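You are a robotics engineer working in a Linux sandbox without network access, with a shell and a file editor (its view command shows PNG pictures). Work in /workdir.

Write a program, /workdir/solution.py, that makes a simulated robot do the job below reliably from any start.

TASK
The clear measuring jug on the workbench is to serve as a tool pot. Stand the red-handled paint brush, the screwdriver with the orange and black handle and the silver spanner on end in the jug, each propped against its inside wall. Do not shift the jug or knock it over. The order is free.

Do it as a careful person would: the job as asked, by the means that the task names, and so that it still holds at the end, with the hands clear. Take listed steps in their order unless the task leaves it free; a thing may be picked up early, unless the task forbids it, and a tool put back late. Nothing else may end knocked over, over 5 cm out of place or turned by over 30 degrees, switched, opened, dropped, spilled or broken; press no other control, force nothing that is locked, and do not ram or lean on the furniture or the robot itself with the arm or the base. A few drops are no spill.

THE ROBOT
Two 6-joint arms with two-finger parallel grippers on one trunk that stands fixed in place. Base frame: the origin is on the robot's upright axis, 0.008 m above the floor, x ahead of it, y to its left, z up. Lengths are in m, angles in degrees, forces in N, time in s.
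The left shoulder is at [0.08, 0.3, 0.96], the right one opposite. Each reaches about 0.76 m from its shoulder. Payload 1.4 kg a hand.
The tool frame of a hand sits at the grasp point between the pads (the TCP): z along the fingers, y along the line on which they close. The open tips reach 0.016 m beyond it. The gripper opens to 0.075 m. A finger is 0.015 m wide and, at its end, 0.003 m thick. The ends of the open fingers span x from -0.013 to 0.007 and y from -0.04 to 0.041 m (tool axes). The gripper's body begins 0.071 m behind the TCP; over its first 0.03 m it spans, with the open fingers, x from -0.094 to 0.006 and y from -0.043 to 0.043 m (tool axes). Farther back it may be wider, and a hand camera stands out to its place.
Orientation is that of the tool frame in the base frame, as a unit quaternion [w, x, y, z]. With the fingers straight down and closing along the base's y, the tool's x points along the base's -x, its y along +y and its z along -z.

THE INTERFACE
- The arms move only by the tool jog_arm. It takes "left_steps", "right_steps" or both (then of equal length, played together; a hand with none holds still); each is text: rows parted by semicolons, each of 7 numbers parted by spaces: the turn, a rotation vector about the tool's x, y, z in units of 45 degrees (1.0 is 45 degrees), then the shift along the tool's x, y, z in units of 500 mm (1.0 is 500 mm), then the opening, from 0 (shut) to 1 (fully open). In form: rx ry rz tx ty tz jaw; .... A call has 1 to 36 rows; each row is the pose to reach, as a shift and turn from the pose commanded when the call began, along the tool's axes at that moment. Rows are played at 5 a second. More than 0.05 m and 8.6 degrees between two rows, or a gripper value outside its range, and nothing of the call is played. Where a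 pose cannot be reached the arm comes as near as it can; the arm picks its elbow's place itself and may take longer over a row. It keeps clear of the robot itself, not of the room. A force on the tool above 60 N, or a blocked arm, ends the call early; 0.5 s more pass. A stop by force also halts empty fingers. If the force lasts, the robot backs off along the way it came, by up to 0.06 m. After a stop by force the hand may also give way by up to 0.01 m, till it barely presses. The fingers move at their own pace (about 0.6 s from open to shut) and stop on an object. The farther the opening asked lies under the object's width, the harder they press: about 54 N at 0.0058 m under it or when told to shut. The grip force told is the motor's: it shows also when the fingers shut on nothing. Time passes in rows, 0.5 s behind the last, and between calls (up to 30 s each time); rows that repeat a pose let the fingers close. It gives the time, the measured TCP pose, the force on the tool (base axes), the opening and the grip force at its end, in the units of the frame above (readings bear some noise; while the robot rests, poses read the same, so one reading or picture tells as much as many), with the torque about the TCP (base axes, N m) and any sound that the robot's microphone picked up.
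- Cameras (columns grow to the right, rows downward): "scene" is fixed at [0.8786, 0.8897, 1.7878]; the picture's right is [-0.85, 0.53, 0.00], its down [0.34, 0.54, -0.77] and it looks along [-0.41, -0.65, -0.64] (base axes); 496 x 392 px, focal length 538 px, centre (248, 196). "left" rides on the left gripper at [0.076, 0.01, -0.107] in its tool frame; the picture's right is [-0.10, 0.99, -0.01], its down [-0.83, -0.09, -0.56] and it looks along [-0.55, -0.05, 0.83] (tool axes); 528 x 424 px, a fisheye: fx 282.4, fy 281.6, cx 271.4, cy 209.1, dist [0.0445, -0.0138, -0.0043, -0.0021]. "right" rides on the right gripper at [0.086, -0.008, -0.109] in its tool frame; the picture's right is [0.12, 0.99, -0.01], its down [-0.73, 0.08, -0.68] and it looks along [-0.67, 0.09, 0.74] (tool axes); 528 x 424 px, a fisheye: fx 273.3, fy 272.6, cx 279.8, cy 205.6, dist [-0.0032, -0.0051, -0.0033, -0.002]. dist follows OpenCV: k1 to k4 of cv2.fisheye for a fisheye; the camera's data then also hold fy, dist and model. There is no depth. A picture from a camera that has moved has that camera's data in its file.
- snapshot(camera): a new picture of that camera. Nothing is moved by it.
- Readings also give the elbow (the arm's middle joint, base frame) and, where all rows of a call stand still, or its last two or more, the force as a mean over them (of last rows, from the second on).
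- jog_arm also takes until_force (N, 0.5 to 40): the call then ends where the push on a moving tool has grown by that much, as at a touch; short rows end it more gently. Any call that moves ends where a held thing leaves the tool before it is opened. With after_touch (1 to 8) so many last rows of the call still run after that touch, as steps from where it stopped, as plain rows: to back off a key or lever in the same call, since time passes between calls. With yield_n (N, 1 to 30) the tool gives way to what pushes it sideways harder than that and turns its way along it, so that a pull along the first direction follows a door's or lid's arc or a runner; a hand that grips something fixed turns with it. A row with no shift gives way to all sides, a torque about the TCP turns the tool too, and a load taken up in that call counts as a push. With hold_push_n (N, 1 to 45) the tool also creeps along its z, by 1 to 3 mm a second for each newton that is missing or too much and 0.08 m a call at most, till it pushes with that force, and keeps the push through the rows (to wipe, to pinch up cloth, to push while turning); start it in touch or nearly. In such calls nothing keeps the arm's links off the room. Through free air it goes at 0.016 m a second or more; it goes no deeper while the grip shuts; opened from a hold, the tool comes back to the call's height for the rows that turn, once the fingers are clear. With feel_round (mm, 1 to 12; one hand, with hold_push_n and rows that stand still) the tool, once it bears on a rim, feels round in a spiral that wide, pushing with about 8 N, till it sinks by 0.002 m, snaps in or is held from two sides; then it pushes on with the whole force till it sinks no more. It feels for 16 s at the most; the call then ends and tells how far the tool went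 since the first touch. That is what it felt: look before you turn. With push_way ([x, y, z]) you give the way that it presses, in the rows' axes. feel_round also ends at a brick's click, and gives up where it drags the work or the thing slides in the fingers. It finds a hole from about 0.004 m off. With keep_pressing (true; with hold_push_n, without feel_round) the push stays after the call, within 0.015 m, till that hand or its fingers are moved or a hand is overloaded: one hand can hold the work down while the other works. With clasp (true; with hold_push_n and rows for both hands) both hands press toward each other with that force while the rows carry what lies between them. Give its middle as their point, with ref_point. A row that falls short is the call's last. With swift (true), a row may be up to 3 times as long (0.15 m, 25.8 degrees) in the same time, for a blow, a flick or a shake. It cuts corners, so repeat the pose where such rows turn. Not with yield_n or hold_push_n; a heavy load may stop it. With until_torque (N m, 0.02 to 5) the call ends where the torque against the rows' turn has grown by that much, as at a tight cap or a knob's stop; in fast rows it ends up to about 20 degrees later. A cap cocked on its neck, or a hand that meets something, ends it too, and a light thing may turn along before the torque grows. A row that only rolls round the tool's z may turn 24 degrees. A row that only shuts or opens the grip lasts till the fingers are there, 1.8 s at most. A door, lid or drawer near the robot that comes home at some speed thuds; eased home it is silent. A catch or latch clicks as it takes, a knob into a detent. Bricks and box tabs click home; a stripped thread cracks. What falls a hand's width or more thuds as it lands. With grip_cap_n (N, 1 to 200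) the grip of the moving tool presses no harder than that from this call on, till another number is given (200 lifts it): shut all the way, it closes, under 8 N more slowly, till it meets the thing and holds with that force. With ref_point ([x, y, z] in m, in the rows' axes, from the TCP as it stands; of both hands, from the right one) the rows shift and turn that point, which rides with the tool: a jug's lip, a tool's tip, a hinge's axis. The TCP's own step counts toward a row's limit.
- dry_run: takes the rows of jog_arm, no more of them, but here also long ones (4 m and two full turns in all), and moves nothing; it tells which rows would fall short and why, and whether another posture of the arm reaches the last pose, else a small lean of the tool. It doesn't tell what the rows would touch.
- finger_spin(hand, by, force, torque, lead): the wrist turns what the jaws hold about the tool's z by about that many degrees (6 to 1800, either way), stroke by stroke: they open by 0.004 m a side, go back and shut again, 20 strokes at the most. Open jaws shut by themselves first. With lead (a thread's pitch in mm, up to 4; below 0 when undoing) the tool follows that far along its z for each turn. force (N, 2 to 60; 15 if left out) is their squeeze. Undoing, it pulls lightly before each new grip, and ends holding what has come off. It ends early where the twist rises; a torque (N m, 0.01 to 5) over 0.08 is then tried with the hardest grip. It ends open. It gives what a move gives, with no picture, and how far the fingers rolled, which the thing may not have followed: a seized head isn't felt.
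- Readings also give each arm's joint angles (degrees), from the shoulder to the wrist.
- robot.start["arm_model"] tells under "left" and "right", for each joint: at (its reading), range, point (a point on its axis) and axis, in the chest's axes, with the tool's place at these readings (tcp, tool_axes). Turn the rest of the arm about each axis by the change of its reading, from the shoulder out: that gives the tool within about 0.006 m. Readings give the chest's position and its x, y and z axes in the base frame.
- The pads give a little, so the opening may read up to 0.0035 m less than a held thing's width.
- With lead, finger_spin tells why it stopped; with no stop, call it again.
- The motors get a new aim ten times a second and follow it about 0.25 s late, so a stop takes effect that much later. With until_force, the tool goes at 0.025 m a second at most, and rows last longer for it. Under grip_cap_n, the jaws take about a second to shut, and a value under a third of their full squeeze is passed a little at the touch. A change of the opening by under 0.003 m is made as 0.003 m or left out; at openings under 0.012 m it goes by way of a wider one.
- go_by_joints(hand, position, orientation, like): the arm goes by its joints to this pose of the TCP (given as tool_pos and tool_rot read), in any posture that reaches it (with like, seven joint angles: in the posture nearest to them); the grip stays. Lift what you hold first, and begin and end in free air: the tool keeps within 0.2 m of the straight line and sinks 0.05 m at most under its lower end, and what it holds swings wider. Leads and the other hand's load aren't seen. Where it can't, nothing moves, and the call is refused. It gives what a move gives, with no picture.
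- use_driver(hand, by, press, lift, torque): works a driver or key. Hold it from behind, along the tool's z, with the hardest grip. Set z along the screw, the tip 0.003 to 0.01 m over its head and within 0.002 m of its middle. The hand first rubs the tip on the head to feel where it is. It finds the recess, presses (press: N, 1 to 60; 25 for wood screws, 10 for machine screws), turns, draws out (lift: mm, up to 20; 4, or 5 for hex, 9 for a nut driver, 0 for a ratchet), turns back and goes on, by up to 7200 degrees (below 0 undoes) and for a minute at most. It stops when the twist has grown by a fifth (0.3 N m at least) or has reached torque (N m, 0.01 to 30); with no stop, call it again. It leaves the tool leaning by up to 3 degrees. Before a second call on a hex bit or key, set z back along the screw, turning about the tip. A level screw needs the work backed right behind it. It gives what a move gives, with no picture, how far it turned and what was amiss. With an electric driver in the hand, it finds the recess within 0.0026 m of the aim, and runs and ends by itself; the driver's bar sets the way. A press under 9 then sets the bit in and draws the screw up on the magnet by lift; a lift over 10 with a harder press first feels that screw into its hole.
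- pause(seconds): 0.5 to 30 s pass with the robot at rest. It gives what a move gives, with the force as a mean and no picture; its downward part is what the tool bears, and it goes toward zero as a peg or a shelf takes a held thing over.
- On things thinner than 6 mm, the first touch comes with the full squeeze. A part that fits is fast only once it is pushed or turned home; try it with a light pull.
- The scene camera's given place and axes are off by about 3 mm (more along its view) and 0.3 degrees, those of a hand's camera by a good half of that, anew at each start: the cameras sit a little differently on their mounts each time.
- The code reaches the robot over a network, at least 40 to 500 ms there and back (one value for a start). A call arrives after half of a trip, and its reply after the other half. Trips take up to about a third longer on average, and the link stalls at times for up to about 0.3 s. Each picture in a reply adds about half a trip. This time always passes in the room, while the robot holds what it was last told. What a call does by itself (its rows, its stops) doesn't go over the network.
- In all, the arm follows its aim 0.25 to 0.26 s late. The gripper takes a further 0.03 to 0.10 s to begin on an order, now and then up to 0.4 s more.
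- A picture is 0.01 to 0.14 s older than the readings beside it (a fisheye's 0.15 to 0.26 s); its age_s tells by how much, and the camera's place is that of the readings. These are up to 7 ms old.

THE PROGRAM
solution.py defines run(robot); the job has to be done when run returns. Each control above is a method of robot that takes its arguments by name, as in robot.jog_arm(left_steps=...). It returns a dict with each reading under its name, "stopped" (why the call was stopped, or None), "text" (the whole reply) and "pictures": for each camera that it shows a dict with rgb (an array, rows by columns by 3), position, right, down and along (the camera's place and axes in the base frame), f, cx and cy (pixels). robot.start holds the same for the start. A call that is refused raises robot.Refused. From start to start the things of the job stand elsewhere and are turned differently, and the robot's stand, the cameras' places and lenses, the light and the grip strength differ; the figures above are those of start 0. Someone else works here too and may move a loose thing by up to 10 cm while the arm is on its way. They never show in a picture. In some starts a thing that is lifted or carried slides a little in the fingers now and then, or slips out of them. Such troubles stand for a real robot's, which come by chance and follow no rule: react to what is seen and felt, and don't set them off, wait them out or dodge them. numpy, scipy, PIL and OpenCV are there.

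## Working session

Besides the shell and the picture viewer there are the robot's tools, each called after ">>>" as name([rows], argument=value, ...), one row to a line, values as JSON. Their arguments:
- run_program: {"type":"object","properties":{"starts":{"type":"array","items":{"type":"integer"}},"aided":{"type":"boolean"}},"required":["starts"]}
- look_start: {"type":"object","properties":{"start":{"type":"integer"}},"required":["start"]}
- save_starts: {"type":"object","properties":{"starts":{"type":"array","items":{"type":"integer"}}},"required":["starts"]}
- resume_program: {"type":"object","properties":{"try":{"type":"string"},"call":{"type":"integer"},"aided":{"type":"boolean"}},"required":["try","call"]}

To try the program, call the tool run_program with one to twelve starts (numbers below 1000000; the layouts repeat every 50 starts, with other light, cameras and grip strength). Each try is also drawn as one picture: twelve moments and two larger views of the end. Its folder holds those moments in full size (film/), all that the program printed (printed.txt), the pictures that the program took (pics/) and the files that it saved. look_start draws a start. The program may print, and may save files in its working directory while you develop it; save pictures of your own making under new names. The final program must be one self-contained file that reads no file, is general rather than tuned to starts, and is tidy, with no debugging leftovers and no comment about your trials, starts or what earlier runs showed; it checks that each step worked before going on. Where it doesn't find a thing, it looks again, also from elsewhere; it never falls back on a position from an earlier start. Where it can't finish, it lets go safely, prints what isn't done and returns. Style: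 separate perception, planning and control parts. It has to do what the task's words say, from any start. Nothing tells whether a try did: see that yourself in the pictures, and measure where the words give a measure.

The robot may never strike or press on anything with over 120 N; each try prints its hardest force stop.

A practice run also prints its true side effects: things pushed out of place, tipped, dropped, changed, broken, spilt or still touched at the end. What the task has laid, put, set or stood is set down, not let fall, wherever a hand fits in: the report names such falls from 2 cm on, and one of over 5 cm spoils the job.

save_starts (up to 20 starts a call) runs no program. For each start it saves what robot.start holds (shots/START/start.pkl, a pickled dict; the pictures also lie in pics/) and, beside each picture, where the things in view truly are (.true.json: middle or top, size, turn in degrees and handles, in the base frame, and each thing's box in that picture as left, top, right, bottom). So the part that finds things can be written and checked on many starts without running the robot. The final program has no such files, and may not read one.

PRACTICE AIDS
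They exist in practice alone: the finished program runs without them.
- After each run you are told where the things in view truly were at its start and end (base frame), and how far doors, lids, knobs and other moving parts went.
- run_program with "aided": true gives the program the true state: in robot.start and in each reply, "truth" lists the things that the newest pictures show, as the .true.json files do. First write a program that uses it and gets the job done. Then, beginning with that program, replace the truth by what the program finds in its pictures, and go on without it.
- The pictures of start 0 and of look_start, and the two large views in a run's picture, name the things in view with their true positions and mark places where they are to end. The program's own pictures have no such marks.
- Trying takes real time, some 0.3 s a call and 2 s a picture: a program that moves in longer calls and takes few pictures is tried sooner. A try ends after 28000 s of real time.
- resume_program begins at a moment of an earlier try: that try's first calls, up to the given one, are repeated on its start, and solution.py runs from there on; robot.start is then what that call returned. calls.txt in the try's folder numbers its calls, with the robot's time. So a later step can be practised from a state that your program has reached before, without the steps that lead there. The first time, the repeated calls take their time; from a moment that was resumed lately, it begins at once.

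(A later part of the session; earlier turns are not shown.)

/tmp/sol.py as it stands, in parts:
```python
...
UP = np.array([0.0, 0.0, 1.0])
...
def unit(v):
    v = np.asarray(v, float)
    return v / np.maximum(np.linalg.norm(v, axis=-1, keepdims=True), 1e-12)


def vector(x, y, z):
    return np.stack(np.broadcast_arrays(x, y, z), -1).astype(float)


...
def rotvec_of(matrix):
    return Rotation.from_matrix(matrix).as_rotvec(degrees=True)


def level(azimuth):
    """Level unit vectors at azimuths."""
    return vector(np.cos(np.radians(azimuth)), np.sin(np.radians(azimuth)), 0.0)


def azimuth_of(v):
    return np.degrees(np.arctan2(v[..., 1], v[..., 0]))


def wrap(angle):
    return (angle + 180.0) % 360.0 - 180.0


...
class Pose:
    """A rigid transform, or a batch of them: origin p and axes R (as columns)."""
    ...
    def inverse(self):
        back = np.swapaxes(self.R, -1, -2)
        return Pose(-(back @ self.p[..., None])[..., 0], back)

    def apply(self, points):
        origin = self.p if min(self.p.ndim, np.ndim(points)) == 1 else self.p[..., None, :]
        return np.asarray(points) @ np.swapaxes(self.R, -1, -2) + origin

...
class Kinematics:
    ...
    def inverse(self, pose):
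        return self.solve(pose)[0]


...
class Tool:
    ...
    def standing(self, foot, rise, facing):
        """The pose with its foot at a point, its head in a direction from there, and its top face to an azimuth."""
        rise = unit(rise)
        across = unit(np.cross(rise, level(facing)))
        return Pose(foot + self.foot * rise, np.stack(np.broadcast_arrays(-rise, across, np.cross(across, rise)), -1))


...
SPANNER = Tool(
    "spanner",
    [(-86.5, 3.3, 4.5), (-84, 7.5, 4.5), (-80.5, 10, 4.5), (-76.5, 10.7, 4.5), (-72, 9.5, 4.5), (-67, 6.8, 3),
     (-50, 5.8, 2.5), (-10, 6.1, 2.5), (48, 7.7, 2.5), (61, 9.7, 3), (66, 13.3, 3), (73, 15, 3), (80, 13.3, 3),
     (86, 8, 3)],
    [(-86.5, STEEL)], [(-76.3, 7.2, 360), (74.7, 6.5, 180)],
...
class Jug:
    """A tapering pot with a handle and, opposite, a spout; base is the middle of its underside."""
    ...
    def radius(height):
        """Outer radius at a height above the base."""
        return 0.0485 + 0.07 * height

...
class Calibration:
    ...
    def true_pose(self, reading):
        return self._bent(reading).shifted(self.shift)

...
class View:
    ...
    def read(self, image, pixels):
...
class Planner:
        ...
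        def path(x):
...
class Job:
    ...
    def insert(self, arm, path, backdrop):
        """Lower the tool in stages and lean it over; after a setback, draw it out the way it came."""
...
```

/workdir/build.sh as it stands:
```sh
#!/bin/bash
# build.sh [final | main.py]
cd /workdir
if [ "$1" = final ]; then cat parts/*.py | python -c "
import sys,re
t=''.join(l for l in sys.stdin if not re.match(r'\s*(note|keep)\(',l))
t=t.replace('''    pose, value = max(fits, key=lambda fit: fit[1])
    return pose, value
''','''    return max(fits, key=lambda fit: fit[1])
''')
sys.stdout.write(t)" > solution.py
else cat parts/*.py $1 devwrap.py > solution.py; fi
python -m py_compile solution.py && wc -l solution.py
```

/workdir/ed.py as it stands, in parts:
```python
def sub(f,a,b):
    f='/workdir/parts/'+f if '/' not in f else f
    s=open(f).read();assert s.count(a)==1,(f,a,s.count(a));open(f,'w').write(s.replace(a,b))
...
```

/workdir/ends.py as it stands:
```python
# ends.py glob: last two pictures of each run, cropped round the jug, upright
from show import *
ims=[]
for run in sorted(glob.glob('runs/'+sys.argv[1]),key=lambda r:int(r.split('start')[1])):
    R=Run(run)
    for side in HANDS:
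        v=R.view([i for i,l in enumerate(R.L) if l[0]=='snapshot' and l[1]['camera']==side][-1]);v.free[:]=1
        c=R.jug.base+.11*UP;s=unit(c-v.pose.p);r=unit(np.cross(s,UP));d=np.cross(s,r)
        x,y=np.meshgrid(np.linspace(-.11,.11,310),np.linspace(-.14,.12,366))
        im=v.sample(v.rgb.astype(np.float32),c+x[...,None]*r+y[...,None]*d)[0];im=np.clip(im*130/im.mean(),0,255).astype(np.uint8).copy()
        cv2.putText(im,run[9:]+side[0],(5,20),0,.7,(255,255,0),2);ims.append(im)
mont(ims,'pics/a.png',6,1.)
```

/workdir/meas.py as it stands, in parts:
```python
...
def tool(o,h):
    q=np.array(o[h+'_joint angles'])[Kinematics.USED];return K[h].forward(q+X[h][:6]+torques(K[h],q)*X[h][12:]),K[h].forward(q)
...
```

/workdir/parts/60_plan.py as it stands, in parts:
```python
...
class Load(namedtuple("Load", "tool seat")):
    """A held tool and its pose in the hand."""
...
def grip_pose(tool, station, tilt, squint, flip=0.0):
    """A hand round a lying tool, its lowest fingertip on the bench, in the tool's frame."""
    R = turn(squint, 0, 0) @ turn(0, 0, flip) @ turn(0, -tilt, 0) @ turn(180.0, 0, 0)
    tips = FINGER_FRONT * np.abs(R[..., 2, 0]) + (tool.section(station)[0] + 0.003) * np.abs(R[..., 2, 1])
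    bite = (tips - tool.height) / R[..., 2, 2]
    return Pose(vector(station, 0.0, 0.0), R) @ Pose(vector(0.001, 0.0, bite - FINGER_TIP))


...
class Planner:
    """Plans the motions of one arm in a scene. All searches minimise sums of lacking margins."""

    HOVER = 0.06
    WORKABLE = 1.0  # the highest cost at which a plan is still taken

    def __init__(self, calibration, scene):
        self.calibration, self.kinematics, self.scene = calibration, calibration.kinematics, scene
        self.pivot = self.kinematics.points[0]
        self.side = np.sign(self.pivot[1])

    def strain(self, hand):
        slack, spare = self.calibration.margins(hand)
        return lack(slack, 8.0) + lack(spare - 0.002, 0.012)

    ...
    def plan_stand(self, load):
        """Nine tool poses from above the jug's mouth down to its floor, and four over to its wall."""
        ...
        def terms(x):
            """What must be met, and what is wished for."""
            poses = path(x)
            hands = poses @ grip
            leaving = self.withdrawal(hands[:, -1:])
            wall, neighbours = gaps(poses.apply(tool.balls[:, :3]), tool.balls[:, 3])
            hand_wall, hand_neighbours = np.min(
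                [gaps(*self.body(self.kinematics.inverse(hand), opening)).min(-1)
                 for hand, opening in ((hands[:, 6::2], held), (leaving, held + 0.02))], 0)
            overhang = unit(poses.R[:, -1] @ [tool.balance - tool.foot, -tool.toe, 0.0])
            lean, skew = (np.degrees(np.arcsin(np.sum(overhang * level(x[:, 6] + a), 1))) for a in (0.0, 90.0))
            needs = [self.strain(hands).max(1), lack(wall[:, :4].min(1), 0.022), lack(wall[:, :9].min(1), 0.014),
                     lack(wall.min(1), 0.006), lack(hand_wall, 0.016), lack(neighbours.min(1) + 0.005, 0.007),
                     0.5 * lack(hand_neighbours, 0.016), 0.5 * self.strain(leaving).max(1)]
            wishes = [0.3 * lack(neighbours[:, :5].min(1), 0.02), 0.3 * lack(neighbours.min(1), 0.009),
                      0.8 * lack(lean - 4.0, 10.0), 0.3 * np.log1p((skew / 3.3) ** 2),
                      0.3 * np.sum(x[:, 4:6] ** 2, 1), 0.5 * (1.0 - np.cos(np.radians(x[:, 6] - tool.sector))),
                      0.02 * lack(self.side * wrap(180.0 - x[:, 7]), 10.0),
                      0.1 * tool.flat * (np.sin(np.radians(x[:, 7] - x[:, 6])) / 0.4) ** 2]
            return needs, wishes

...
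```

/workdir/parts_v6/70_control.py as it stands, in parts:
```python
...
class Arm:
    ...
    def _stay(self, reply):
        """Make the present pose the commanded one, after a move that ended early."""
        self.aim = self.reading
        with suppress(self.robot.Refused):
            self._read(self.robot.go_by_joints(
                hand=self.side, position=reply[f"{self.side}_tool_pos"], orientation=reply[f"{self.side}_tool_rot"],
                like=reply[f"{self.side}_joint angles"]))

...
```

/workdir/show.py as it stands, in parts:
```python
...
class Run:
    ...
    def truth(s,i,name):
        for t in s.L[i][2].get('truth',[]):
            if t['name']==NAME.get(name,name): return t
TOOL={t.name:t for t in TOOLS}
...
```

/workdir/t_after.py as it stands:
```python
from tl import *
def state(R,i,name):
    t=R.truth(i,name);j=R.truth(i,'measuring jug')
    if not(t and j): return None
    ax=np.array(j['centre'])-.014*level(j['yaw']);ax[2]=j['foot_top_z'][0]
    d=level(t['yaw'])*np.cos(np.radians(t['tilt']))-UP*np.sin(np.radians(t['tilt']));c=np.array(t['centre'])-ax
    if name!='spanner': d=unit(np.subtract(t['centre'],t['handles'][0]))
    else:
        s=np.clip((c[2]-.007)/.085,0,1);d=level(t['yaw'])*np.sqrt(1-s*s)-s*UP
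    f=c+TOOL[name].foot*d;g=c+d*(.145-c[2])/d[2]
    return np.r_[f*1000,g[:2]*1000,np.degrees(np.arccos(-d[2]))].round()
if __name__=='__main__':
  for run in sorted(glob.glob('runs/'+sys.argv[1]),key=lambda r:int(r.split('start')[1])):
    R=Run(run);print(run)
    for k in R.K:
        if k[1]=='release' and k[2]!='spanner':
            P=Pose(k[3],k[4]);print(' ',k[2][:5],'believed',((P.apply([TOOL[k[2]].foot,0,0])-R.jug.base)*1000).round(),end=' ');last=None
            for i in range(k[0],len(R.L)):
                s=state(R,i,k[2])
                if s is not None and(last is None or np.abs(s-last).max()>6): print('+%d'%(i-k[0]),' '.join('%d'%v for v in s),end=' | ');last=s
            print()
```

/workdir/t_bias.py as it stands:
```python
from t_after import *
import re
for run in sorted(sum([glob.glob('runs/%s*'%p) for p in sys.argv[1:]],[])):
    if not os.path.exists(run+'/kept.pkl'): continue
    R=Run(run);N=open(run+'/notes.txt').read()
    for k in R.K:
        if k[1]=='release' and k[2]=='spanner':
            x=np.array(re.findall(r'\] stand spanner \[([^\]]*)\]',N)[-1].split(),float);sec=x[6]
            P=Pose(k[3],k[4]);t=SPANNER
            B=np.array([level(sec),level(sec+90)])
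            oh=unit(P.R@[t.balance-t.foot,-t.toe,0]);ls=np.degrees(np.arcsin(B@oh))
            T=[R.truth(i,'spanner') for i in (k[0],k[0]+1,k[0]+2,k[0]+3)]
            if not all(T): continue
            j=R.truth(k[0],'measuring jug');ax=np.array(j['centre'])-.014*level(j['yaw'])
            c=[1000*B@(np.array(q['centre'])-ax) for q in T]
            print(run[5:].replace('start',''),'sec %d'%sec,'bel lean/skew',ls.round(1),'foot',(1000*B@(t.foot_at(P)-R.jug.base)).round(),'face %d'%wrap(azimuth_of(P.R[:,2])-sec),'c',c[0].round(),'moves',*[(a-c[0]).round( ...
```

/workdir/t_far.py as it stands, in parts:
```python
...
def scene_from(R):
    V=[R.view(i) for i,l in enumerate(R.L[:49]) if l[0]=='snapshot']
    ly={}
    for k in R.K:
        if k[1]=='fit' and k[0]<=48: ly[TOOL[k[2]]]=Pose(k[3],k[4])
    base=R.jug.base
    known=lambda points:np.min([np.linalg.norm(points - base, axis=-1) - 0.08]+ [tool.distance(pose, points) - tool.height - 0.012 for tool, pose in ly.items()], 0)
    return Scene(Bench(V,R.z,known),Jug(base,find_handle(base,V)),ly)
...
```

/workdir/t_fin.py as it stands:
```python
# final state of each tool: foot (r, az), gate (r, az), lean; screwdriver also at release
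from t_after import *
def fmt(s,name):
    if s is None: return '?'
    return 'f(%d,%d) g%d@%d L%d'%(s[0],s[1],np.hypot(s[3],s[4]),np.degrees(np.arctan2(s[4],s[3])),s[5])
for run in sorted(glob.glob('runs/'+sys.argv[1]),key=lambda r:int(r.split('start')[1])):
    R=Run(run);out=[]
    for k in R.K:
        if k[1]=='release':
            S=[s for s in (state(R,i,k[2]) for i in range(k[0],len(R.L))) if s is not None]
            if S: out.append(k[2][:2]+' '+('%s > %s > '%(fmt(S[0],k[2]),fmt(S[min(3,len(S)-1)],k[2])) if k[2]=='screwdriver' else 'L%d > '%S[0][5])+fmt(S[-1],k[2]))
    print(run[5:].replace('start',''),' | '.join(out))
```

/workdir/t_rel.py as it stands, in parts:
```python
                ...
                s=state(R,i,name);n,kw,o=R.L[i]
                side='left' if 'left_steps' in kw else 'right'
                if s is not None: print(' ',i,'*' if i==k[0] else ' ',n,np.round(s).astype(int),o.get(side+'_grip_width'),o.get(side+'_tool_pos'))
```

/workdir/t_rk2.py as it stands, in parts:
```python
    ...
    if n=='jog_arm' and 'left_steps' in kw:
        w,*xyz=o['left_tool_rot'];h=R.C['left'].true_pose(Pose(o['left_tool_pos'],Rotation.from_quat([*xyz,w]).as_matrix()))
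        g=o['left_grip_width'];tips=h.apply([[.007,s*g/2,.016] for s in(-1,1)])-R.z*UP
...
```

```bash
cd /workdir && cat > t_bias2.py <<'EOF'
from t_after import *
import re
rows=[]
for run in sorted(sum([glob.glob('runs/%s*'%p) for p in sys.argv[1:]],[])):
    if not os.path.exists(run+'/kept.pkl'): continue
    R=Run(run);N=open(run+'/notes.txt').read()
    for k in R.K:
        if k[1]=='release' and k[2]=='spanner' and 'left_steps' in R.L[k[0]][1]:
            x=np.array(re.findall(r'\] stand spanner \[([^\]]*)\]',N)[-1].split(),float);sec=x[6]
            P=Pose(k[3],k[4]);t=SPANNER;B=np.array([level(sec),level(sec+90)])
            foot=vector(x[0],x[1],.006);rest=.145*UP+(Jug.radius(.145)-.003-.007-.003)*level(sec)
            Q=t.standing(R.jug.base+foot,rest-foot,x[7])
            def hand(i):
                o=R.L[i][2];w,*xyz=o['left_tool_rot'];return R.C['left'].true_pose(Pose(o['left_tool_pos'],Rotation.from_quat([*xyz,w]).as_matrix()))
            seat=hand(k[0]).inverse()@P
            sk=lambda P:np.degrees(np.arcsin(B@unit(P.R@[t.balance-t.foot,-t.toe,0])))
            i0=max(i for i in range(k[0]) if R.L[i][0]=='snapshot')+1
            print(run[5:].replace('start',''),'sec %d'%sec,'plan',sk(Q).round(1),'skews',np.array([sk(hand(i)@seat)[1] for i in range(i0,k[0]+1)]).round(1),'rot',rotvec_of(P.R@Q.R.T).round(1))
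            rows.append([sec,*sk(Q),*sk(P),*rotvec_of(P.R@Q.R.T)])
rows=np.array(rows)
for m in (rows[:,0]<140,rows[:,0]>=140): print(m.sum(),rows[m].mean(0),rows[m].std(0))
EOF
python t_bias2.py 018 021 022 023 027
```

```text
018_29 sec 151 plan [9.1 0.4] skews [0.1 0.3 0.3 0.2 0.2 0.2 0.2 0.2 0.2 0.1 0.2] rot [-1.  -1.2  0.2]
018_58 sec 122 plan [11.5  0.2] skews [-0.2  0.1  0.5  0.5  0.5  0.5  0.7  1.   1. ] rot [-0.2 -1.3 -0.3]
018_59 sec 163 plan [8.7 0.2] skews [ 0.5  0.2  0.1 -0.1  0.1  0.1 -0.2 -0.4 -0.6 -0.6] rot [-1.3 -1.3 -0.1]
018_60 sec 117 plan [11.2  0.9] skews [-0.2  0.5  1.   1.2  1.5  1.4  1.4  1.8  2.2  2.2] rot [-0.1 -1.7 -0.3]
018_63 sec 119 plan [10.4  0.7] skews [ 0.7 -0.   0.1  0.1  0.5  0.9  1. ] rot [-0.2 -0.5 -0.1]
018_64 sec 120 plan [8.8 0.6] skews [-1.3  0.2  0.5  0.8  1.   1.3  1.3] rot [-0.3 -0.9 -0. ]
018_65 sec 125 plan [11.2  0.4] skews [-0.4  0.1  1.   0.4  0.2  0.1  0.4  1.1  1.3  1.3] rot [-0.3 -1.5 -0.4]
018_67 sec 118 plan [11.6  0.3] skews [-0.1  0.4  0.2  0.3  0.4  0.2  0.9  1.2  1.2] rot [-0.2 -1.3 -0.3]
021_105 sec 145 plan [11.9 -0.7] skews [-1.3 -1.3 -0.9 -0.4 -0.4 -0.3 -0.3 -0.3 -0.3 -0.3 -0.4] rot [-1.2 -2.2  0.2]
021_135 sec 119 plan [10.7  0.5] skews [-0.1  0.1  0.2  0.2  0.1  0.5  1.   1.5  1.5] rot [-0.3 -1.4  0.1]
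021_153 sec 149 plan [ 7.9 -0.1] skews [-0.5 -0.1 -0.   0.   0.   0.1  0.2  0.2  0.2] rot [-0.3 -1.   0.1]
021_71 sec 150 plan [8.6 0.5] skews [-0.1  0.3  0.5  0.4  0.4  0.4  0.5  0.6  0.8  0.8] rot [-0.3 -1.2 -0.2]
021_77 sec 117 plan [8.9 0.2] skews [-0.9 -0.3  0.   0.   0.2  0.6  0.6  0.6] rot [-0.4 -0.6  0.1]
021_82 sec 129 plan [10.9  0.6] skews [-0.2  0.5  0.8  0.8  0.7  0.8  0.8  1.1  1.4  1.9  1.8] rot [-0.6 -2.1 -0. ]
021_88 sec 120 plan [10.6  0.5] skews [-1.1  0.2  0.7  0.6  0.5  0.6  1.3  1.6  1.8] rot [-0.3 -1.6  0.1]
022_121 sec 119 plan [7.4 0.7] skews [-0.1  0.5  1.   0.9  1.   1.1  1.4  1.5  1.8  2.1  2.5  2.5] rot [-0.1 -2.1 -0.2]
022_171 sec 156 plan [ 9.6 -0.1] skews [-0.9 -0.4 -0.4 -0.3 -0.4 -0.3 -0.1 -0.1 -0. ] rot [-0.7 -1.8  0.4]
022_203 sec 114 plan [9.5 0.7] skews [-0.7  0.3  0.6  0.7  0.9  1.2  1.1] rot [ 0.1 -0.4 -0. ]
022_89 sec 122 plan [11.5  0.3] skews [-0.8  0.3  0.6  0.8  0.9  0.9  0.9  1.4  1.8  1.8] rot [-0.1 -2.  -0. ]
023_151 sec 120 plan [8.8 1.1] skews [-0.1  1.3  1.8  1.9  1.9  1.8  1.8  2.2  2.7  2.7] rot [-0.  -1.9 -0.1]
023_154 sec 118 plan [9.8 0. ] skews [-0.8  0.3  0.3  0.4  0.6  0.6  0.7  1.1  1.5  1.5] rot [-0.6 -2.  -0.1]
023_156 sec 165 plan [8.7 0.3] skews [ 0.3  0.4  0.1 -0.  -0.   0.   0.  -0.2 -0.3 -0.4 -0.4] rot [-1.2 -1.9 -0.2]
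023_162 sec 115 plan [11.2  0.2] skews [-0.   0.2  0.3  0.2  0.7  0.7  0.7] rot [-0.1 -0.8 -0.5]
023_166 sec 119 plan [11.7  0.4] skews [-0.   0.2  0.5  0.5  0.3  0.7  0.9  1. ] rot [-0.4 -0.9  0. ]
023_170 sec 124 plan [11.6  0.5] skews [-0.7  0.7  0.5  0.5  0.5  0.7  0.9  1. ] rot [-0.3 -0.9 -0. ]
023_172 sec 125 plan [7.1 1.2] skews [-0.1  0.9  1.3  1.6  1.8  1.7  1.8  1.9  2.2  2.6  2.7] rot [-0.6 -2.3  0.1]
023_173 sec 120 plan [11.5 -0. ] skews [-0.6  0.3  0.3  0.2  0.2  0.2  0.2  0.4  0.8  0.7] rot [-0.2 -0.9  0. ]
027_143 sec 121 plan [6.6 0.7] skews [-0.8  0.2  0.5  0.5  0.7  1.   1.2  1.5  1.9  2.2  2.2] rot [-0.3 -2.  -0. ]
027_193 sec 122 plan [7.8 0.5] skews [-0.5  0.1  0.6  0.6  0.9  1.1  1.1] rot [-0.2 -0.9 -0.1]
027_43 sec 110 plan [7.2 1. ] skews [-0.2  0.4  1.1  1.1  1.6  1.7  2.3  2.4  2.3] rot [-0.4 -1.6 -0.5]
027_93 sec 122 plan [9.4 0.3] skews [-0.6 -0.3 -0.1  0.1  0.1  0.3  0.4  1.   0.9] rot [-0.2 -0.8  0.1]
24 [120.362   9.876   0.525  10.802   1.497  -0.278  -1.343  -0.093] [3.843 1.642 0.315 1.605 0.637 0.174 0.569 0.18 ]
7 [154.741   9.214   0.074  10.921  -0.044  -0.852  -1.519   0.056] [6.814 1.204 0.373 1.615 0.449 0.394 0.408 0.206]
```

```bash
cd /workdir && python - <<'EOF'
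from ed import sub
f='parts/60_plan.py'
sub(f,'''            lean, skew = (np.degrees(np.arcsin(np.sum(overhang * level(x[:, 6] + a), 1))) for a in (0.0, 90.0))
''','''            lean, skew = (np.degrees(np.arcsin(np.sum(overhang * level(x[:, 6] + a), 1))) for a in (0.0, 90.0))
            skew += self.NOD * np.sin(np.radians(x[:, 6] - self.kinematics.inverse(hands[:, -1])[:, 0]))
''')
sub(f,'''    WORKABLE = 1.0  # the highest cost at which a plan is still taken
''','''    WORKABLE = 1.0  # the highest cost at which a plan is still taken
    NOD = 1.5  # how far a tool tips toward the shoulder as the jug's floor takes weight off the soft wrist
''')
EOF
cat > t_b3.py <<'EOF'
from t_after import *
import re
rows={}
for run in sorted(sum([glob.glob('runs/%s*'%p) for p in sys.argv[1:]],[])):
    if not os.path.exists(run+'/kept.pkl'): continue
    R=Run(run);N=open(run+'/notes.txt').read()
    for k in R.K:
        if k[1]=='release':
            side='left' if 'left_steps' in R.L[k[0]][1] else 'right';t=TOOL[k[2]]
            x=np.array(re.findall(r'\] stand %s \[([^\]]*)\]'%k[2],N)[-1].split(),float);sec=x[6]
            P=Pose(k[3],k[4]);B=np.array([level(sec),level(sec+90)])
            sk=np.degrees(np.arcsin(B@unit(P.R@[t.balance-t.foot,-t.toe,0])))
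            T=[R.truth(i,k[2]) for i in (k[0],k[0]+3)]
            if all(T): rows.setdefault((k[2],side),[]).append([sec,R.L[k[0]][2][side+'_joint angles'][0],*sk,*(1000*B@np.subtract(T[1]['centre'],T[0]['centre']))])
print([c.kinematics.axes[0] for c in R.C.values()])
for k,v in rows.items(): v=np.array(v);print(k,len(v),'sec swivel lean skew move',v.mean(0).round(1),v.std(0).round(1),'lateral',np.sort(v[:,5]).round().astype(int))
EOF
python t_b3.py 018 021 022 023 027; ./build.sh
```

```text
[array([ 0.,  0., -1.]), array([0., 0., 1.])]
('screwdriver', 'right') 32 sec swivel lean skew move [-2.6 30.6 13.4 -1.1 -6.3  2.8] [11.3  6.3  1.   0.6 10.9  3.7] lateral [-7 -1 -1  0  0  0  0  0  0  0  1  1  1  2  2  3  3  3  4  4  4  4  5  5  5  6  7  7  7  8  9 12]
('paint brush', 'right') 32 sec swivel lean skew move [-109.1   22.1   13.    -1.     3.1    0.7] [11.5  8.6  1.5  0.7  5.2  2.6] lateral [-6 -4 -4 -3 -2 -2 -1 -1  0  0  0  0  1  1  1  1  1  1  2  2  2  2  2  2  3  3  3  3  3  4  4  6]
('spanner', 'left') 31 sec swivel lean skew move [128.1  11.5  10.8   1.1   1.3   1.3] [15.1 11.1  1.6  0.9  8.8  3.3] lateral [-2 -1 -1 -1 -1 -1  0  0  0  0  0  0  0  0  0  0  0  0  1  1  1  1  1  1  2  2  3  4  6  7 16]
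1759 solution.py
```

```bash
cd /workdir && cat > t_b4.py <<'EOF'
from t_after import *
import re
rows={}
for run in sorted(sum([glob.glob('runs/%s*'%p) for p in sys.argv[1:]],[])):
    if not os.path.exists(run+'/kept.pkl'): continue
    R=Run(run);N=open(run+'/notes.txt').read()
    for k in R.K:
        if k[1]=='release' and k[2]!='spanner':
            t=TOOL[k[2]]
            x=np.array(re.findall(r'\] stand %s \[([^\]]*)\]'%k[2],N)[-1].split(),float);sec=x[6]
            P=Pose(k[3],k[4]);B=np.array([level(sec),level(sec+90)])
            sk=np.degrees(np.arcsin(B@-P.R[:,0]))
            S=[state(R,i,k[2]) for i in (k[0],k[0]+3)]
            if any(s is None for s in S): continue
            tr=np.degrees(np.arcsin(B@unit([*(S[0][3:5]-S[0][:2]),139])))
            rows.setdefault(k[2],[]).append([sk[1],tr[1],wrap(azimuth_of(S[1][3:5])-azimuth_of(S[0][3:5])),S[1][5]])
for k,v in rows.items():
    v=np.array(v);print(k,'believed, true skew, gate move, final lean',v.mean(0).round(1),v.std(0).round(1))
    print(' '.join('%.1f/%d/%d'%tuple(r[1:]) for r in v[np.argsort(v[:,1])]))
EOF
python t_b4.py 018 020 021 022 023 027
```

```text
screwdriver believed, true skew, gate move, final lean [-1.1  1.2  4.5 24.5] [ 0.7  1.7 11.5  8.7]
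-6.0/4/10 -1.7/8/27 -0.7/0/18 -0.6/11/37 -0.4/4/16 0.2/0/18 0.3/-7/15 0.3/0/15 0.4/0/13 0.4/5/38 0.5/0/15 0.5/1/15 0.5/7/31 0.5/-2/20 0.6/0/16 0.6/1/21 0.6/12/35 0.8/-55/27 1.2/1/37 1.3/0/18 1.3/14/35 1.4/7/25 1.4/2/35 1.4/12/35 1.5/4/18 1.5/2/34 1.5/19/37 1.6/0/16 1.7/16/35 1.7/12/18 1.9/2/23 2.1/26/36 2.5/4/19 2.6/10/36 2.6/3/18 2.6/3/22 2.7/0/17 2.9/10/21 3.1/10/20 3.7/1/19 3.9/19/35 4.0/8/34
paint brush believed, true skew, gate move, final lean [-1.  -1.8  1.8 18. ] [0.7 1.  3.7 5. ]
-3.3/4/15 -3.2/5/12 -2.9/6/28 -2.9/2/24 -2.9/1/14 -2.9/4/20 -2.9/2/17 -2.9/5/13 -2.8/2/15 -2.7/5/11 -2.6/5/15 -2.5/3/20 -2.5/3/29 -2.5/2/13 -2.5/3/21 -2.4/1/12 -2.4/0/19 -2.3/4/14 -2.0/0/16 -2.0/2/13 -2.0/1/14 -1.9/3/14 -1.9/2/14 -1.7/3/14 -1.5/0/16 -1.5/7/29 -1.5/7/26 -1.4/3/14 -1.4/1/16 -1.3/3/29 -1.3/-3/21 -1.1/0/19 -1.0/-3/21 -0.9/-5/18 -0.7/0/17 -0.6/0/19 -0.5/-2/18 -0.5/-2/15 -0.4/6/26 -0.3/1/14 0.1/-4/20 0.8/-10/19
```

```bash
cd /workdir && python - <<'EOF'
from ed import sub
f='parts/60_plan.py'
sub(f,'''            skew += self.NOD * np.sin(np.radians(x[:, 6] - self.kinematics.inverse(hands[:, -1])[:, 0]))
''','''            if tool.toe:  # on one toe, even so little skew lets a tool run along the rim
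                wrists = (hands[:, -1] @ self.kinematics.tool.inverse()).apply(self.kinematics.wrist)
                skew += self.NOD * np.sin(np.radians(x[:, 6] - azimuth_of(wrists - self.pivot)))
''')
sub(f,'even so little skew lets','a little skew already lets')
EOF
./build.sh; cat > /tmp/t.py <<'EOF'
import sys;sys.path.insert(0,'/workdir')
from t_far import *
R=Run('runs/027_start143');sc=scene_from(R);sc.lying={};sol.note=print
for k in R.K:
    if k[1]=='fit' and 224<k[0]<236 and k[2]!='spanner': sc.standing[TOOL[k[2]]]=Pose(k[3],k[4])
pl=Planner(R.C['left'],sc)
for n in (0,1.5):
    Planner.NOD=n;pl.plan_stand(Load(SPANNER,grip_pose(SPANNER,SPANNER.hold,12,0).inverse()))
EOF
python /tmp/t.py
```

```text
1761 solution.py
stand spanner [ -0.019   0.023  -0.005   0.021  -0.008   0.067 120.259 117.771] [0.   0.   0.07 0.   0.1  0.01 0.   0.  ] [0.   0.22 0.44 0.01 0.   0.   0.   0.  ]
stand spanner [ -0.019   0.023  -0.005   0.022  -0.054   0.018 117.388 117.729] [0.   0.   0.07 0.   0.13 0.01 0.   0.  ] [0.   0.22 0.43 0.03 0.   0.   0.   0.  ]
```

>>> run_program(starts=[43,143,243,151,172,29], aided=true)

```text
start 43: the program ran to its end; ended at 621 s after 386 calls; force stops 0; side effects: none; picture: runs/028_start43/film.png
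truly, at the start (base frame, m): paint brush middle [0.641, -0.141, 0.868], turned -74.0 degrees; measuring jug middle [0.585, 0.106, 0.932], turned 27.0 degrees; cross screwdriver middle [0.52, -0.229, 0.875], turned -90.0 degrees; spanner middle [0.712, 0.237, 0.864], turned -163.0 degrees; thick screw middle [0.768, 0.317, 0.863], turned -6.0 degrees; pine block middle [0.786, -0.286, 0.882], turned -101.0 degrees; thick screw middle [0.778, 0.413, 0.863], turned 2.0 degrees; sanding block middle [0.795, 0.114, 0.875], turned 2.0 degrees
truly, at the end (base frame, m): paint brush middle [0.549, 0.068, 0.971], turned 50.0 degrees; measuring jug middle [0.587, 0.108, 0.932], turned 25.0 degrees; cross screwdriver middle [0.599, 0.09, 0.964], turned 179.0 degrees; spanner middle [0.549, 0.134, 0.949], turned -68.0 degrees; steel plate middle [0.822, -0.091, 0.864], turned -94.0 degrees; sanding block middle [0.795, 0.114, 0.875], turned 2.0 degrees; pine block middle [0.786, -0.286, 0.882], turned -101.0 degrees; thick screw middle [0.768, 0.317, 0.863], turned -6.0 degrees
truly, parts that move: driver chuck turns from 0 (shut) to 360 (open) degrees: 0 at the start, 0 to 0 on the way, 0 at the end; right started screw slides from 0 (shut) to 22 (open) mm: 0 at the start, 0 to 0 on the way, 0 at the end; driver trigger slides from 0 (shut) to 7 (open) mm: -0 at the start, -0 to -0 on the way, -0 at the end; right workbench drawer slides from 0 (shut) to 515 (open) mm: 0 at the start, 0 to 0 on the way, 0 at the end; bench grinder switch turns from -7 (shut) to 7 (open) degrees: -7 at the start, -7 to -7 on the way, -7 at the end; driver pack gauge button slides from 0 (shut) to 2 (open) mm: -0 at the start, -0 to -0 on the way, -0 at the end; bench grinder wheels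 turns from 0 (shut) to 180 (open) degrees: 0 at the start, 0 to 0 on the way, 0 at the end; middle workbench drawer slides from 0 (shut) to 515 (open) mm: 0 at the start, 0 to 0 on the way, 0 at the end
paint brush: the right arm was stopped (stopped in row 7 (right hand): the held thing left the tool; the commanded pose is now the measured one)
paint brush: the right arm was stopped (stopped in row 10 (right hand): the held thing left the tool; the commanded pose is now the measured one)
spanner: the left arm was stopped (stopped in row 11 (left hand): the held thing left the tool; the commanded pose is now the measured one)
All three tools stand in the jug

start 143: the program ran to its end; ended at 548 s after 329 calls; force stops 0; side effects: none; picture: runs/028_start143/film.png
truly, at the start (base frame, m): paint brush middle [0.641, -0.141, 0.868], turned -74.0 degrees; measuring jug middle [0.585, 0.106, 0.932], turned 27.0 degrees; cross screwdriver middle [0.52, -0.229, 0.875], turned -90.0 degrees; spanner middle [0.712, 0.237, 0.864], turned -163.0 degrees; thick screw middle [0.768, 0.317, 0.863], turned -6.0 degrees; thick screw middle [0.778, 0.413, 0.863], turned 2.0 degrees; pine block middle [0.786, -0.286, 0.882], turned -101.0 degrees; sanding block middle [0.795, 0.114, 0.875], turned 2.0 degrees
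truly, at the end (base frame, m): paint brush middle [0.553, 0.078, 0.961], turned 59.0 degrees; measuring jug middle [0.586, 0.104, 0.932], turned 32.0 degrees; cross screwdriver middle [0.587, 0.095, 0.953], turned 122.0 degrees; spanner middle [0.534, 0.117, 0.95], turned -41.0 degrees; steel plate middle [0.822, -0.091, 0.864], turned -94.0 degrees; sanding block middle [0.795, 0.114, 0.875], turned 2.0 degrees; pine block middle [0.786, -0.286, 0.882], turned -101.0 degrees; thick screw middle [0.768, 0.317, 0.863], turned -6.0 degrees
truly, parts that move: driver chuck turns from 0 (shut) to 360 (open) degrees: 0 at the start, 0 to 0 on the way, 0 at the end; driver trigger slides from 0 (shut) to 7 (open) mm: -0 at the start, -0 to -0 on the way, -0 at the end; right workbench drawer slides from 0 (shut) to 515 (open) mm: 0 at the start, 0 to 0 on the way, 0 at the end; bench grinder switch turns from -7 (shut) to 7 (open) degrees: -7 at the start, -7 to -7 on the way, -7 at the end; driver pack gauge button slides from 0 (shut) to 2 (open) mm: -0 at the start, -0 to -0 on the way, -0 at the end; bench grinder wheels turns from 0 (shut) to 180 (open) degrees: 0 at the start, 0 to 0 on the way, 0 at the end; middle workbench drawer slides from 0 (shut) to 515 (open) mm: 0 at the start, 0 to 0 on the way, 0 at the end; right started screw slides from 0 (shut) to 22 (open) mm: 0 at the start, 0 to 0 on the way, 0 at the end
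All three tools stand in the jug

start 243: the program ran to its end; ended at 560 s after 317 calls; force stops 0; side effects: none; picture: runs/028_start243/film.png
truly, at the start (base frame, m): paint brush middle [0.641, -0.141, 0.868], turned -74.0 degrees; measuring jug middle [0.585, 0.106, 0.932], turned 27.0 degrees; cross screwdriver middle [0.52, -0.229, 0.875], turned -90.0 degrees; spanner middle [0.712, 0.237, 0.864], turned -163.0 degrees; thick screw middle [0.768, 0.317, 0.863], turned -6.0 degrees; thick screw middle [0.778, 0.413, 0.863], turned 2.0 degrees; pine block middle [0.786, -0.286, 0.882], turned -101.0 degrees; sanding block middle [0.795, 0.114, 0.875], turned 2.0 degrees
truly, at the end (base frame, m): paint brush middle [0.571, 0.058, 0.971], turned 81.0 degrees; measuring jug middle [0.585, 0.106, 0.932], turned 27.0 degrees; cross screwdriver middle [0.575, 0.102, 0.954], turned -170.0 degrees; spanner middle [0.547, 0.129, 0.949], turned -57.0 degrees; steel plate middle [0.822, -0.091, 0.864], turned -94.0 degrees; sanding block middle [0.795, 0.114, 0.875], turned 2.0 degrees; pine block middle [0.786, -0.286, 0.882], turned -101.0 degrees
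truly, parts that move: driver chuck turns from 0 (shut) to 360 (open) degrees: 0 at the start, 0 to 0 on the way, 0 at the end; right workbench drawer slides from 0 (shut) to 515 (open) mm: 0 at the start, 0 to 0 on the way, 0 at the end; driver pack gauge button slides from 0 (shut) to 2 (open) mm: -0 at the start, -0 to -0 on the way, -0 at the end; driver trigger slides from 0 (shut) to 7 (open) mm: -0 at the start, -0 to -0 on the way, -0 at the end; bench grinder switch turns from -7 (shut) to 7 (open) degrees: -7 at the start, -7 to -7 on the way, -7 at the end; bench grinder wheels turns from 0 (shut) to 180 (open) degrees: 0 at the start, 0 to 0 on the way, 0 at the end; middle workbench drawer slides from 0 (shut) to 515 (open) mm: 0 at the start, 0 to 0 on the way, 0 at the end; right started screw slides from 0 (shut) to 22 (open) mm: 0 at the start, 0 to 0 on the way, 0 at the end
All three tools stand in the jug

start 151: the program ran to its end; ended at 468 s after 283 calls; force stops 0; side effects: none; picture: runs/028_start151/film.png
truly, at the start (base frame, m): paint brush middle [0.59, -0.159, 0.871], turned -100.0 degrees; measuring jug middle [0.487, 0.106, 0.936], turned 178.0 degrees; cross screwdriver middle [0.457, -0.257, 0.878], turned -101.0 degrees; spanner middle [0.526, 0.275, 0.867], turned -143.0 degrees; thick screw middle [0.647, 0.284, 0.866], turned 33.0 degrees; thick screw middle [0.665, 0.371, 0.866], turned -54.0 degrees; pine block middle [0.673, -0.333, 0.885], turned -140.0 degrees; middle workbench drawer middle [0.682, 0.333, 0.723], slid to 0.0 (shut 0.0, open 0.515); thick screw middle [0.713, 0.413, 0.866], turned -52.0 degrees; steel plate middle [0.706, -0.12, 0.867], turned -100.0 degrees; right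 started screw middle [0.691, 0.524, 0.92], slid to 0.0 (shut 0.0, open 0.022); bench battery charger middle [0.759, 0.216, 0.888], turned -80.0 degrees; right workbench drawer middle [0.698, -0.13, 0.723], slid to 0.0 (shut 0.0, open 0.515); sanding block middle [0.726, 0.1, 0.878], turned 2.0 degrees; middle started screw middle [0.688, 0.594, 0.92], slid to 0.0 (shut 0.0, open 0.022); bench charger plug middle [0.742, 0.047, 0.87], turned -90.0 degrees
truly, at the end (base frame, m): paint brush middle [0.492, 0.07, 0.972], turned 72.0 degrees; measuring jug middle [0.487, 0.106, 0.936], turned 178.0 degrees; cross screwdriver middle [0.529, 0.113, 0.966], turned -170.0 degrees; spanner middle [0.478, 0.138, 0.952], turned -61.0 degrees; steel plate middle [0.706, -0.12, 0.867], turned -100.0 degrees; thick screw middle [0.647, 0.284, 0.866], turned 33.0 degrees; bench charger plug middle [0.742, 0.047, 0.87], turned -90.0 degrees; sanding block middle [0.726, 0.1, 0.878], turned 2.0 degrees
truly, parts that move: middle workbench drawer slides from 0 (shut) to 515 (open) mm: 0 at the start, 0 to 0 on the way, 0 at the end; right started screw slides from 0 (shut) to 22 (open) mm: 0 at the start, 0 to 0 on the way, 0 at the end; right workbench drawer slides from 0 (shut) to 515 (open) mm: 0 at the start, 0 to 0 on the way, 0 at the end; middle started screw slides from 0 (shut) to 22 (open) mm: 0 at the start, 0 to 0 on the way, 0 at the end; driver chuck turns from 0 (shut) to 360 (open) degrees: 0 at the start, 0 to 0 on the way, 0 at the end; driver trigger slides from 0 (shut) to 7 (open) mm: -0 at the start, -0 to -0 on the way, -0 at the end; left started screw slides from 0 (shut) to 22 (open) mm: 0 at the start, 0 to 0 on the way, 0 at the end; driver pack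 gauge button slides from 0 (shut) to 2 (open) mm: -0 at the start, -0 to -0 on the way, -0 at the end
paint brush: the right arm was stopped (stopped in row 10 (right hand): the held thing left the tool; the commanded pose is now the measured one)
All three tools stand in the jug

start 172: the program ran to its end; ended at 356 s after 236 calls; force stops 0; side effects: none; picture: runs/028_start172/film.png
truly, at the start (base frame, m): paint brush middle [0.587, -0.14, 0.873], turned 91.0 degrees; measuring jug middle [0.555, 0.097, 0.937], turned 5.0 degrees; cross screwdriver middle [0.488, -0.255, 0.88], turned -81.0 degrees; spanner middle [0.566, 0.334, 0.868], turned -6.0 degrees; thick screw middle [0.669, 0.377, 0.868], turned -65.0 degrees; pine block middle [0.68, -0.311, 0.886], turned -84.0 degrees; thick screw middle [0.701, 0.327, 0.868], turned 59.0 degrees; thick screw middle [0.716, 0.411, 0.868], turned -87.0 degrees; middle workbench drawer middle [0.695, 0.346, 0.724], slid to 0.0 (shut 0.0, open 0.515); bench battery charger middle [0.772, 0.229, 0.889], turned -80.0 degrees; steel plate middle [0.717, -0.094, 0.868], turned -83.0 degrees; right started screw middle [0.705, 0.536, 0.921], slid to 0.0 (shut 0.0, open 0.022); driver chuck middle [0.742, 0.368, 1.054], turned to 0.0 degrees (shut 0.0, open 360.0); sanding block middle [0.738, 0.112, 0.879], turned 2.0 degrees; right workbench drawer middle [0.709, -0.117, 0.724], slid to 0.0 (shut 0.0, open 0.515); middle started screw middle [0.703, 0.606, 0.921], slid to 0.0 (shut 0.0, open 0.022)
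truly, at the end (base frame, m): paint brush middle [0.543, 0.06, 0.972], turned 71.0 degrees; measuring jug middle [0.553, 0.096, 0.937], turned 5.0 degrees; cross screwdriver middle [0.54, 0.103, 0.959], turned -165.0 degrees; spanner middle [0.516, 0.127, 0.953], turned -69.0 degrees; steel plate middle [0.717, -0.094, 0.868], turned -83.0 degrees; pine block middle [0.68, -0.311, 0.886], turned -84.0 degrees; sanding block middle [0.738, 0.112, 0.879], turned 2.0 degrees; bench charger plug middle [0.774, 0.059, 0.871], turned -86.0 degrees; driver chuck middle [0.742, 0.368, 1.054], turned to 0.0 degrees (shut 0.0, open 360.0); thick screw middle [0.701, 0.327, 0.868], turned 59.0 degrees; thick screw middle [0.669, 0.377, 0.868], turned -65.0 degrees
truly, parts that move: middle workbench drawer slides from 0 (shut) to 515 (open) mm: 0 at the start, 0 to 0 on the way, 0 at the end; right started screw slides from 0 (shut) to 22 (open) mm: 0 at the start, 0 to 0 on the way, 0 at the end; driver chuck turns from 0 (shut) to 360 (open) degrees: 0 at the start, 0 to 0 on the way, 0 at the end; right workbench drawer slides from 0 (shut) to 515 (open) mm: 0 at the start, 0 to 0 on the way, 0 at the end; middle started screw slides from 0 (shut) to 22 (open) mm: 0 at the start, 0 to 0 on the way, 0 at the end; driver trigger slides from 0 (shut) to 7 (open) mm: -0 at the start, -0 to -0 on the way, -0 at the end; driver pack gauge button slides from 0 (shut) to 2 (open) mm: -0 at the start, -0 to -0 on the way, -0 at the end; bench grinder switch turns from -7 (shut) to 7 (open) degrees: -7 at the start, -7 to -7 on the way, -7 at the end
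All three tools stand in the jug

start 29: the program ran to its end; ended at 431 s after 299 calls; force stops 0; side effects: none; picture: runs/028_start29/film.png
truly, at the start (base frame, m): paint brush middle [0.615, -0.249, 0.868], turned -92.0 degrees; measuring jug middle [0.588, 0.004, 0.932], turned 33.0 degrees; cross screwdriver middle [0.476, -0.216, 0.875], turned -84.0 degrees; spanner middle [0.56, 0.22, 0.864], turned 158.0 degrees; thick screw middle [0.728, 0.314, 0.863], turned 12.0 degrees; thick screw middle [0.73, 0.272, 0.863], turned 29.0 degrees; thick screw middle [0.73, 0.388, 0.863], turned -39.0 degrees; pine block middle [0.728, -0.386, 0.882], turned -90.0 degrees; middle workbench drawer middle [0.719, 0.3, 0.72], slid to 0.0 (shut 0.0, open 0.515); steel plate middle [0.737, -0.152, 0.864], turned -68.0 degrees; right started screw middle [0.727, 0.49, 0.917], slid to 0.0 (shut 0.0, open 0.022); right workbench drawer middle [0.737, -0.163, 0.72], slid to -0.0 (shut 0.0, open 0.515); driver chuck middle [0.773, 0.358, 1.05], turned to 0.0 degrees (shut 0.0, open 360.0); bench battery charger middle [0.796, 0.183, 0.885], turned -80.0 degrees; middle started screw middle [0.724, 0.56, 0.917], slid to 0.0 (shut 0.0, open 0.022); sanding block middle [0.763, 0.067, 0.875], turned 2.0 degrees
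truly, at the end (base frame, m): paint brush middle [0.573, -0.041, 0.969], turned 73.0 degrees; measuring jug middle [0.586, 0.004, 0.932], turned 33.0 degrees; cross screwdriver middle [0.576, 0.001, 0.954], turned -163.0 degrees; spanner middle [0.549, 0.027, 0.949], turned -55.0 degrees; steel plate middle [0.737, -0.152, 0.864], turned -68.0 degrees; bench charger plug middle [0.759, -0.003, 0.867], turned -99.0 degrees; pine block middle [0.728, -0.386, 0.882], turned -90.0 degrees; sanding block middle [0.763, 0.067, 0.875], turned 2.0 degrees; thick screw middle [0.73, 0.272, 0.863], turned 29.0 degrees
truly, parts that move: middle workbench drawer slides from 0 (shut) to 515 (open) mm: 0 at the start, 0 to 0 on the way, 0 at the end; right started screw slides from 0 (shut) to 22 (open) mm: 0 at the start, 0 to 0 on the way, 0 at the end; right workbench drawer slides from 0 (shut) to 515 (open) mm: -0 at the start, -0 to -0 on the way, -0 at the end; driver chuck turns from 0 (shut) to 360 (open) degrees: 0 at the start, 0 to 0 on the way, 0 at the end; middle started screw slides from 0 (shut) to 22 (open) mm: 0 at the start, 0 to 0 on the way, 0 at the end; driver trigger slides from 0 (shut) to 7 (open) mm: -0 at the start, -0 to -0 on the way, -0 at the end; left started screw slides from 0 (shut) to 22 (open) mm: 0 at the start, 0 to 0 on the way, 0 at the end; driver pack gauge button slides from 0 (shut) to 2 (open) mm: -0 at the start, -0 to -0 on the way, -0 at the end
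spanner: the left arm was stopped (stopped in row 10 (left hand): the held thing left the tool; the commanded pose is now the measured one)
All three tools stand in the jug
```

```bash
cd /workdir && python t_fin.py '028*'; python t_bias.py 028; python tl.py '028_start143' | grep -E 'JUG|release|SETB'; python ends.py '028*'
```

```text
028_29 sc f(-1,-4) g34@11 L15 > f(-54,-13) g39@23 L35 > f(-54,-13) g39@23 L35 | pa L11 > f(9,-5) g49@-95 L18 | sp L12 > f(-12,12) g54@128 L15
028_43 sc f(-3,-12) g37@-18 L16 > f(-4,-12) g38@-17 L16 > f(-4,-12) g38@-17 L16 | pa L12 > f(-8,-13) g51@-127 L14 | sp L12 > f(-17,11) g55@123 L15
028_143 sc f(-2,2) g35@-14 L15 > f(-4,0) g38@-16 L17 > f(-12,38) g36@-41 L28 | pa L13 > f(6,28) g52@-130 L29 | sp L12 > f(-26,8) g56@150 L12
028_151 sc f(-5,-4) g33@10 L16 > f(-7,1) g44@15 L20 > f(-8,0) g45@14 L21 | pa L12 > f(1,-1) g48@-105 L19 | sp L12 > f(-12,13) g54@123 L15
028_172 sc f(-11,-1) g31@16 L17 > f(-57,-7) g39@23 L36 > f(-57,-6) g39@25 L36 | pa L11 > f(16,3) g48@-90 L21 | sp L12 > f(-15,11) g54@122 L15
028_243 sc f(3,-8) g36@-4 L13 > f(-55,-9) g39@13 L35 > f(-55,-9) g39@13 L35 | pa L12 > f(2,-14) g50@-93 L15 | sp L15 > f(-13,10) g54@128 L15
028_143 sec 150 bel lean/skew [8.2 0.3] foot [24.  5.] face 3 c [43.  2.] moves [2 0] [2 0] [2 0] yaw [-12, -11, -11, -11]
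028_151 sec 123 bel lean/skew [9.8 0.9] foot [22.  3.] face -5 c [36.  1.] moves [4 0] [4 0] [4 0] yaw [-6, -4, -4, -4]
028_172 sec 119 bel lean/skew [9. 1.] foot [25.  5.] face 0 c [34.  3.] moves [5 1] [5 1] [5 1] yaw [-12, -8, -8, -8]
028_243 sec 125 bel lean/skew [12.7  0.9] foot [15.  5.] face -3 c [34.  4.] moves [5 0] [5 0] [5 0] yaw [-4, -2, -2, -2]
028_29 sec 128 bel lean/skew [11.7  0.9] foot [17.  4.] face -9 c [37.  1.] moves [3 0] [3 0] [3 0] yaw [-5, -3, -3, -3]
028_43 sec 119 bel lean/skew [9.  1.1] foot [25.  4.] face 0 c [33.  6.] moves [7 0] [7 0] [7 0] yaw [-10, -7, -7, -7]
117 JUG [ 2. -2.  0.] tilt 0
119 JUG [2. 0. 0.] tilt 0
124 release screwdriver foot over floor -7, centre err [1. 3. 3.]
220 release paint brush foot over floor -2, centre err [ 5. -2.  5.]
314 JUG [-3.  0.  0.] tilt 0
323 release spanner foot over floor -4, centre err [ 6. -2.  4.]
```

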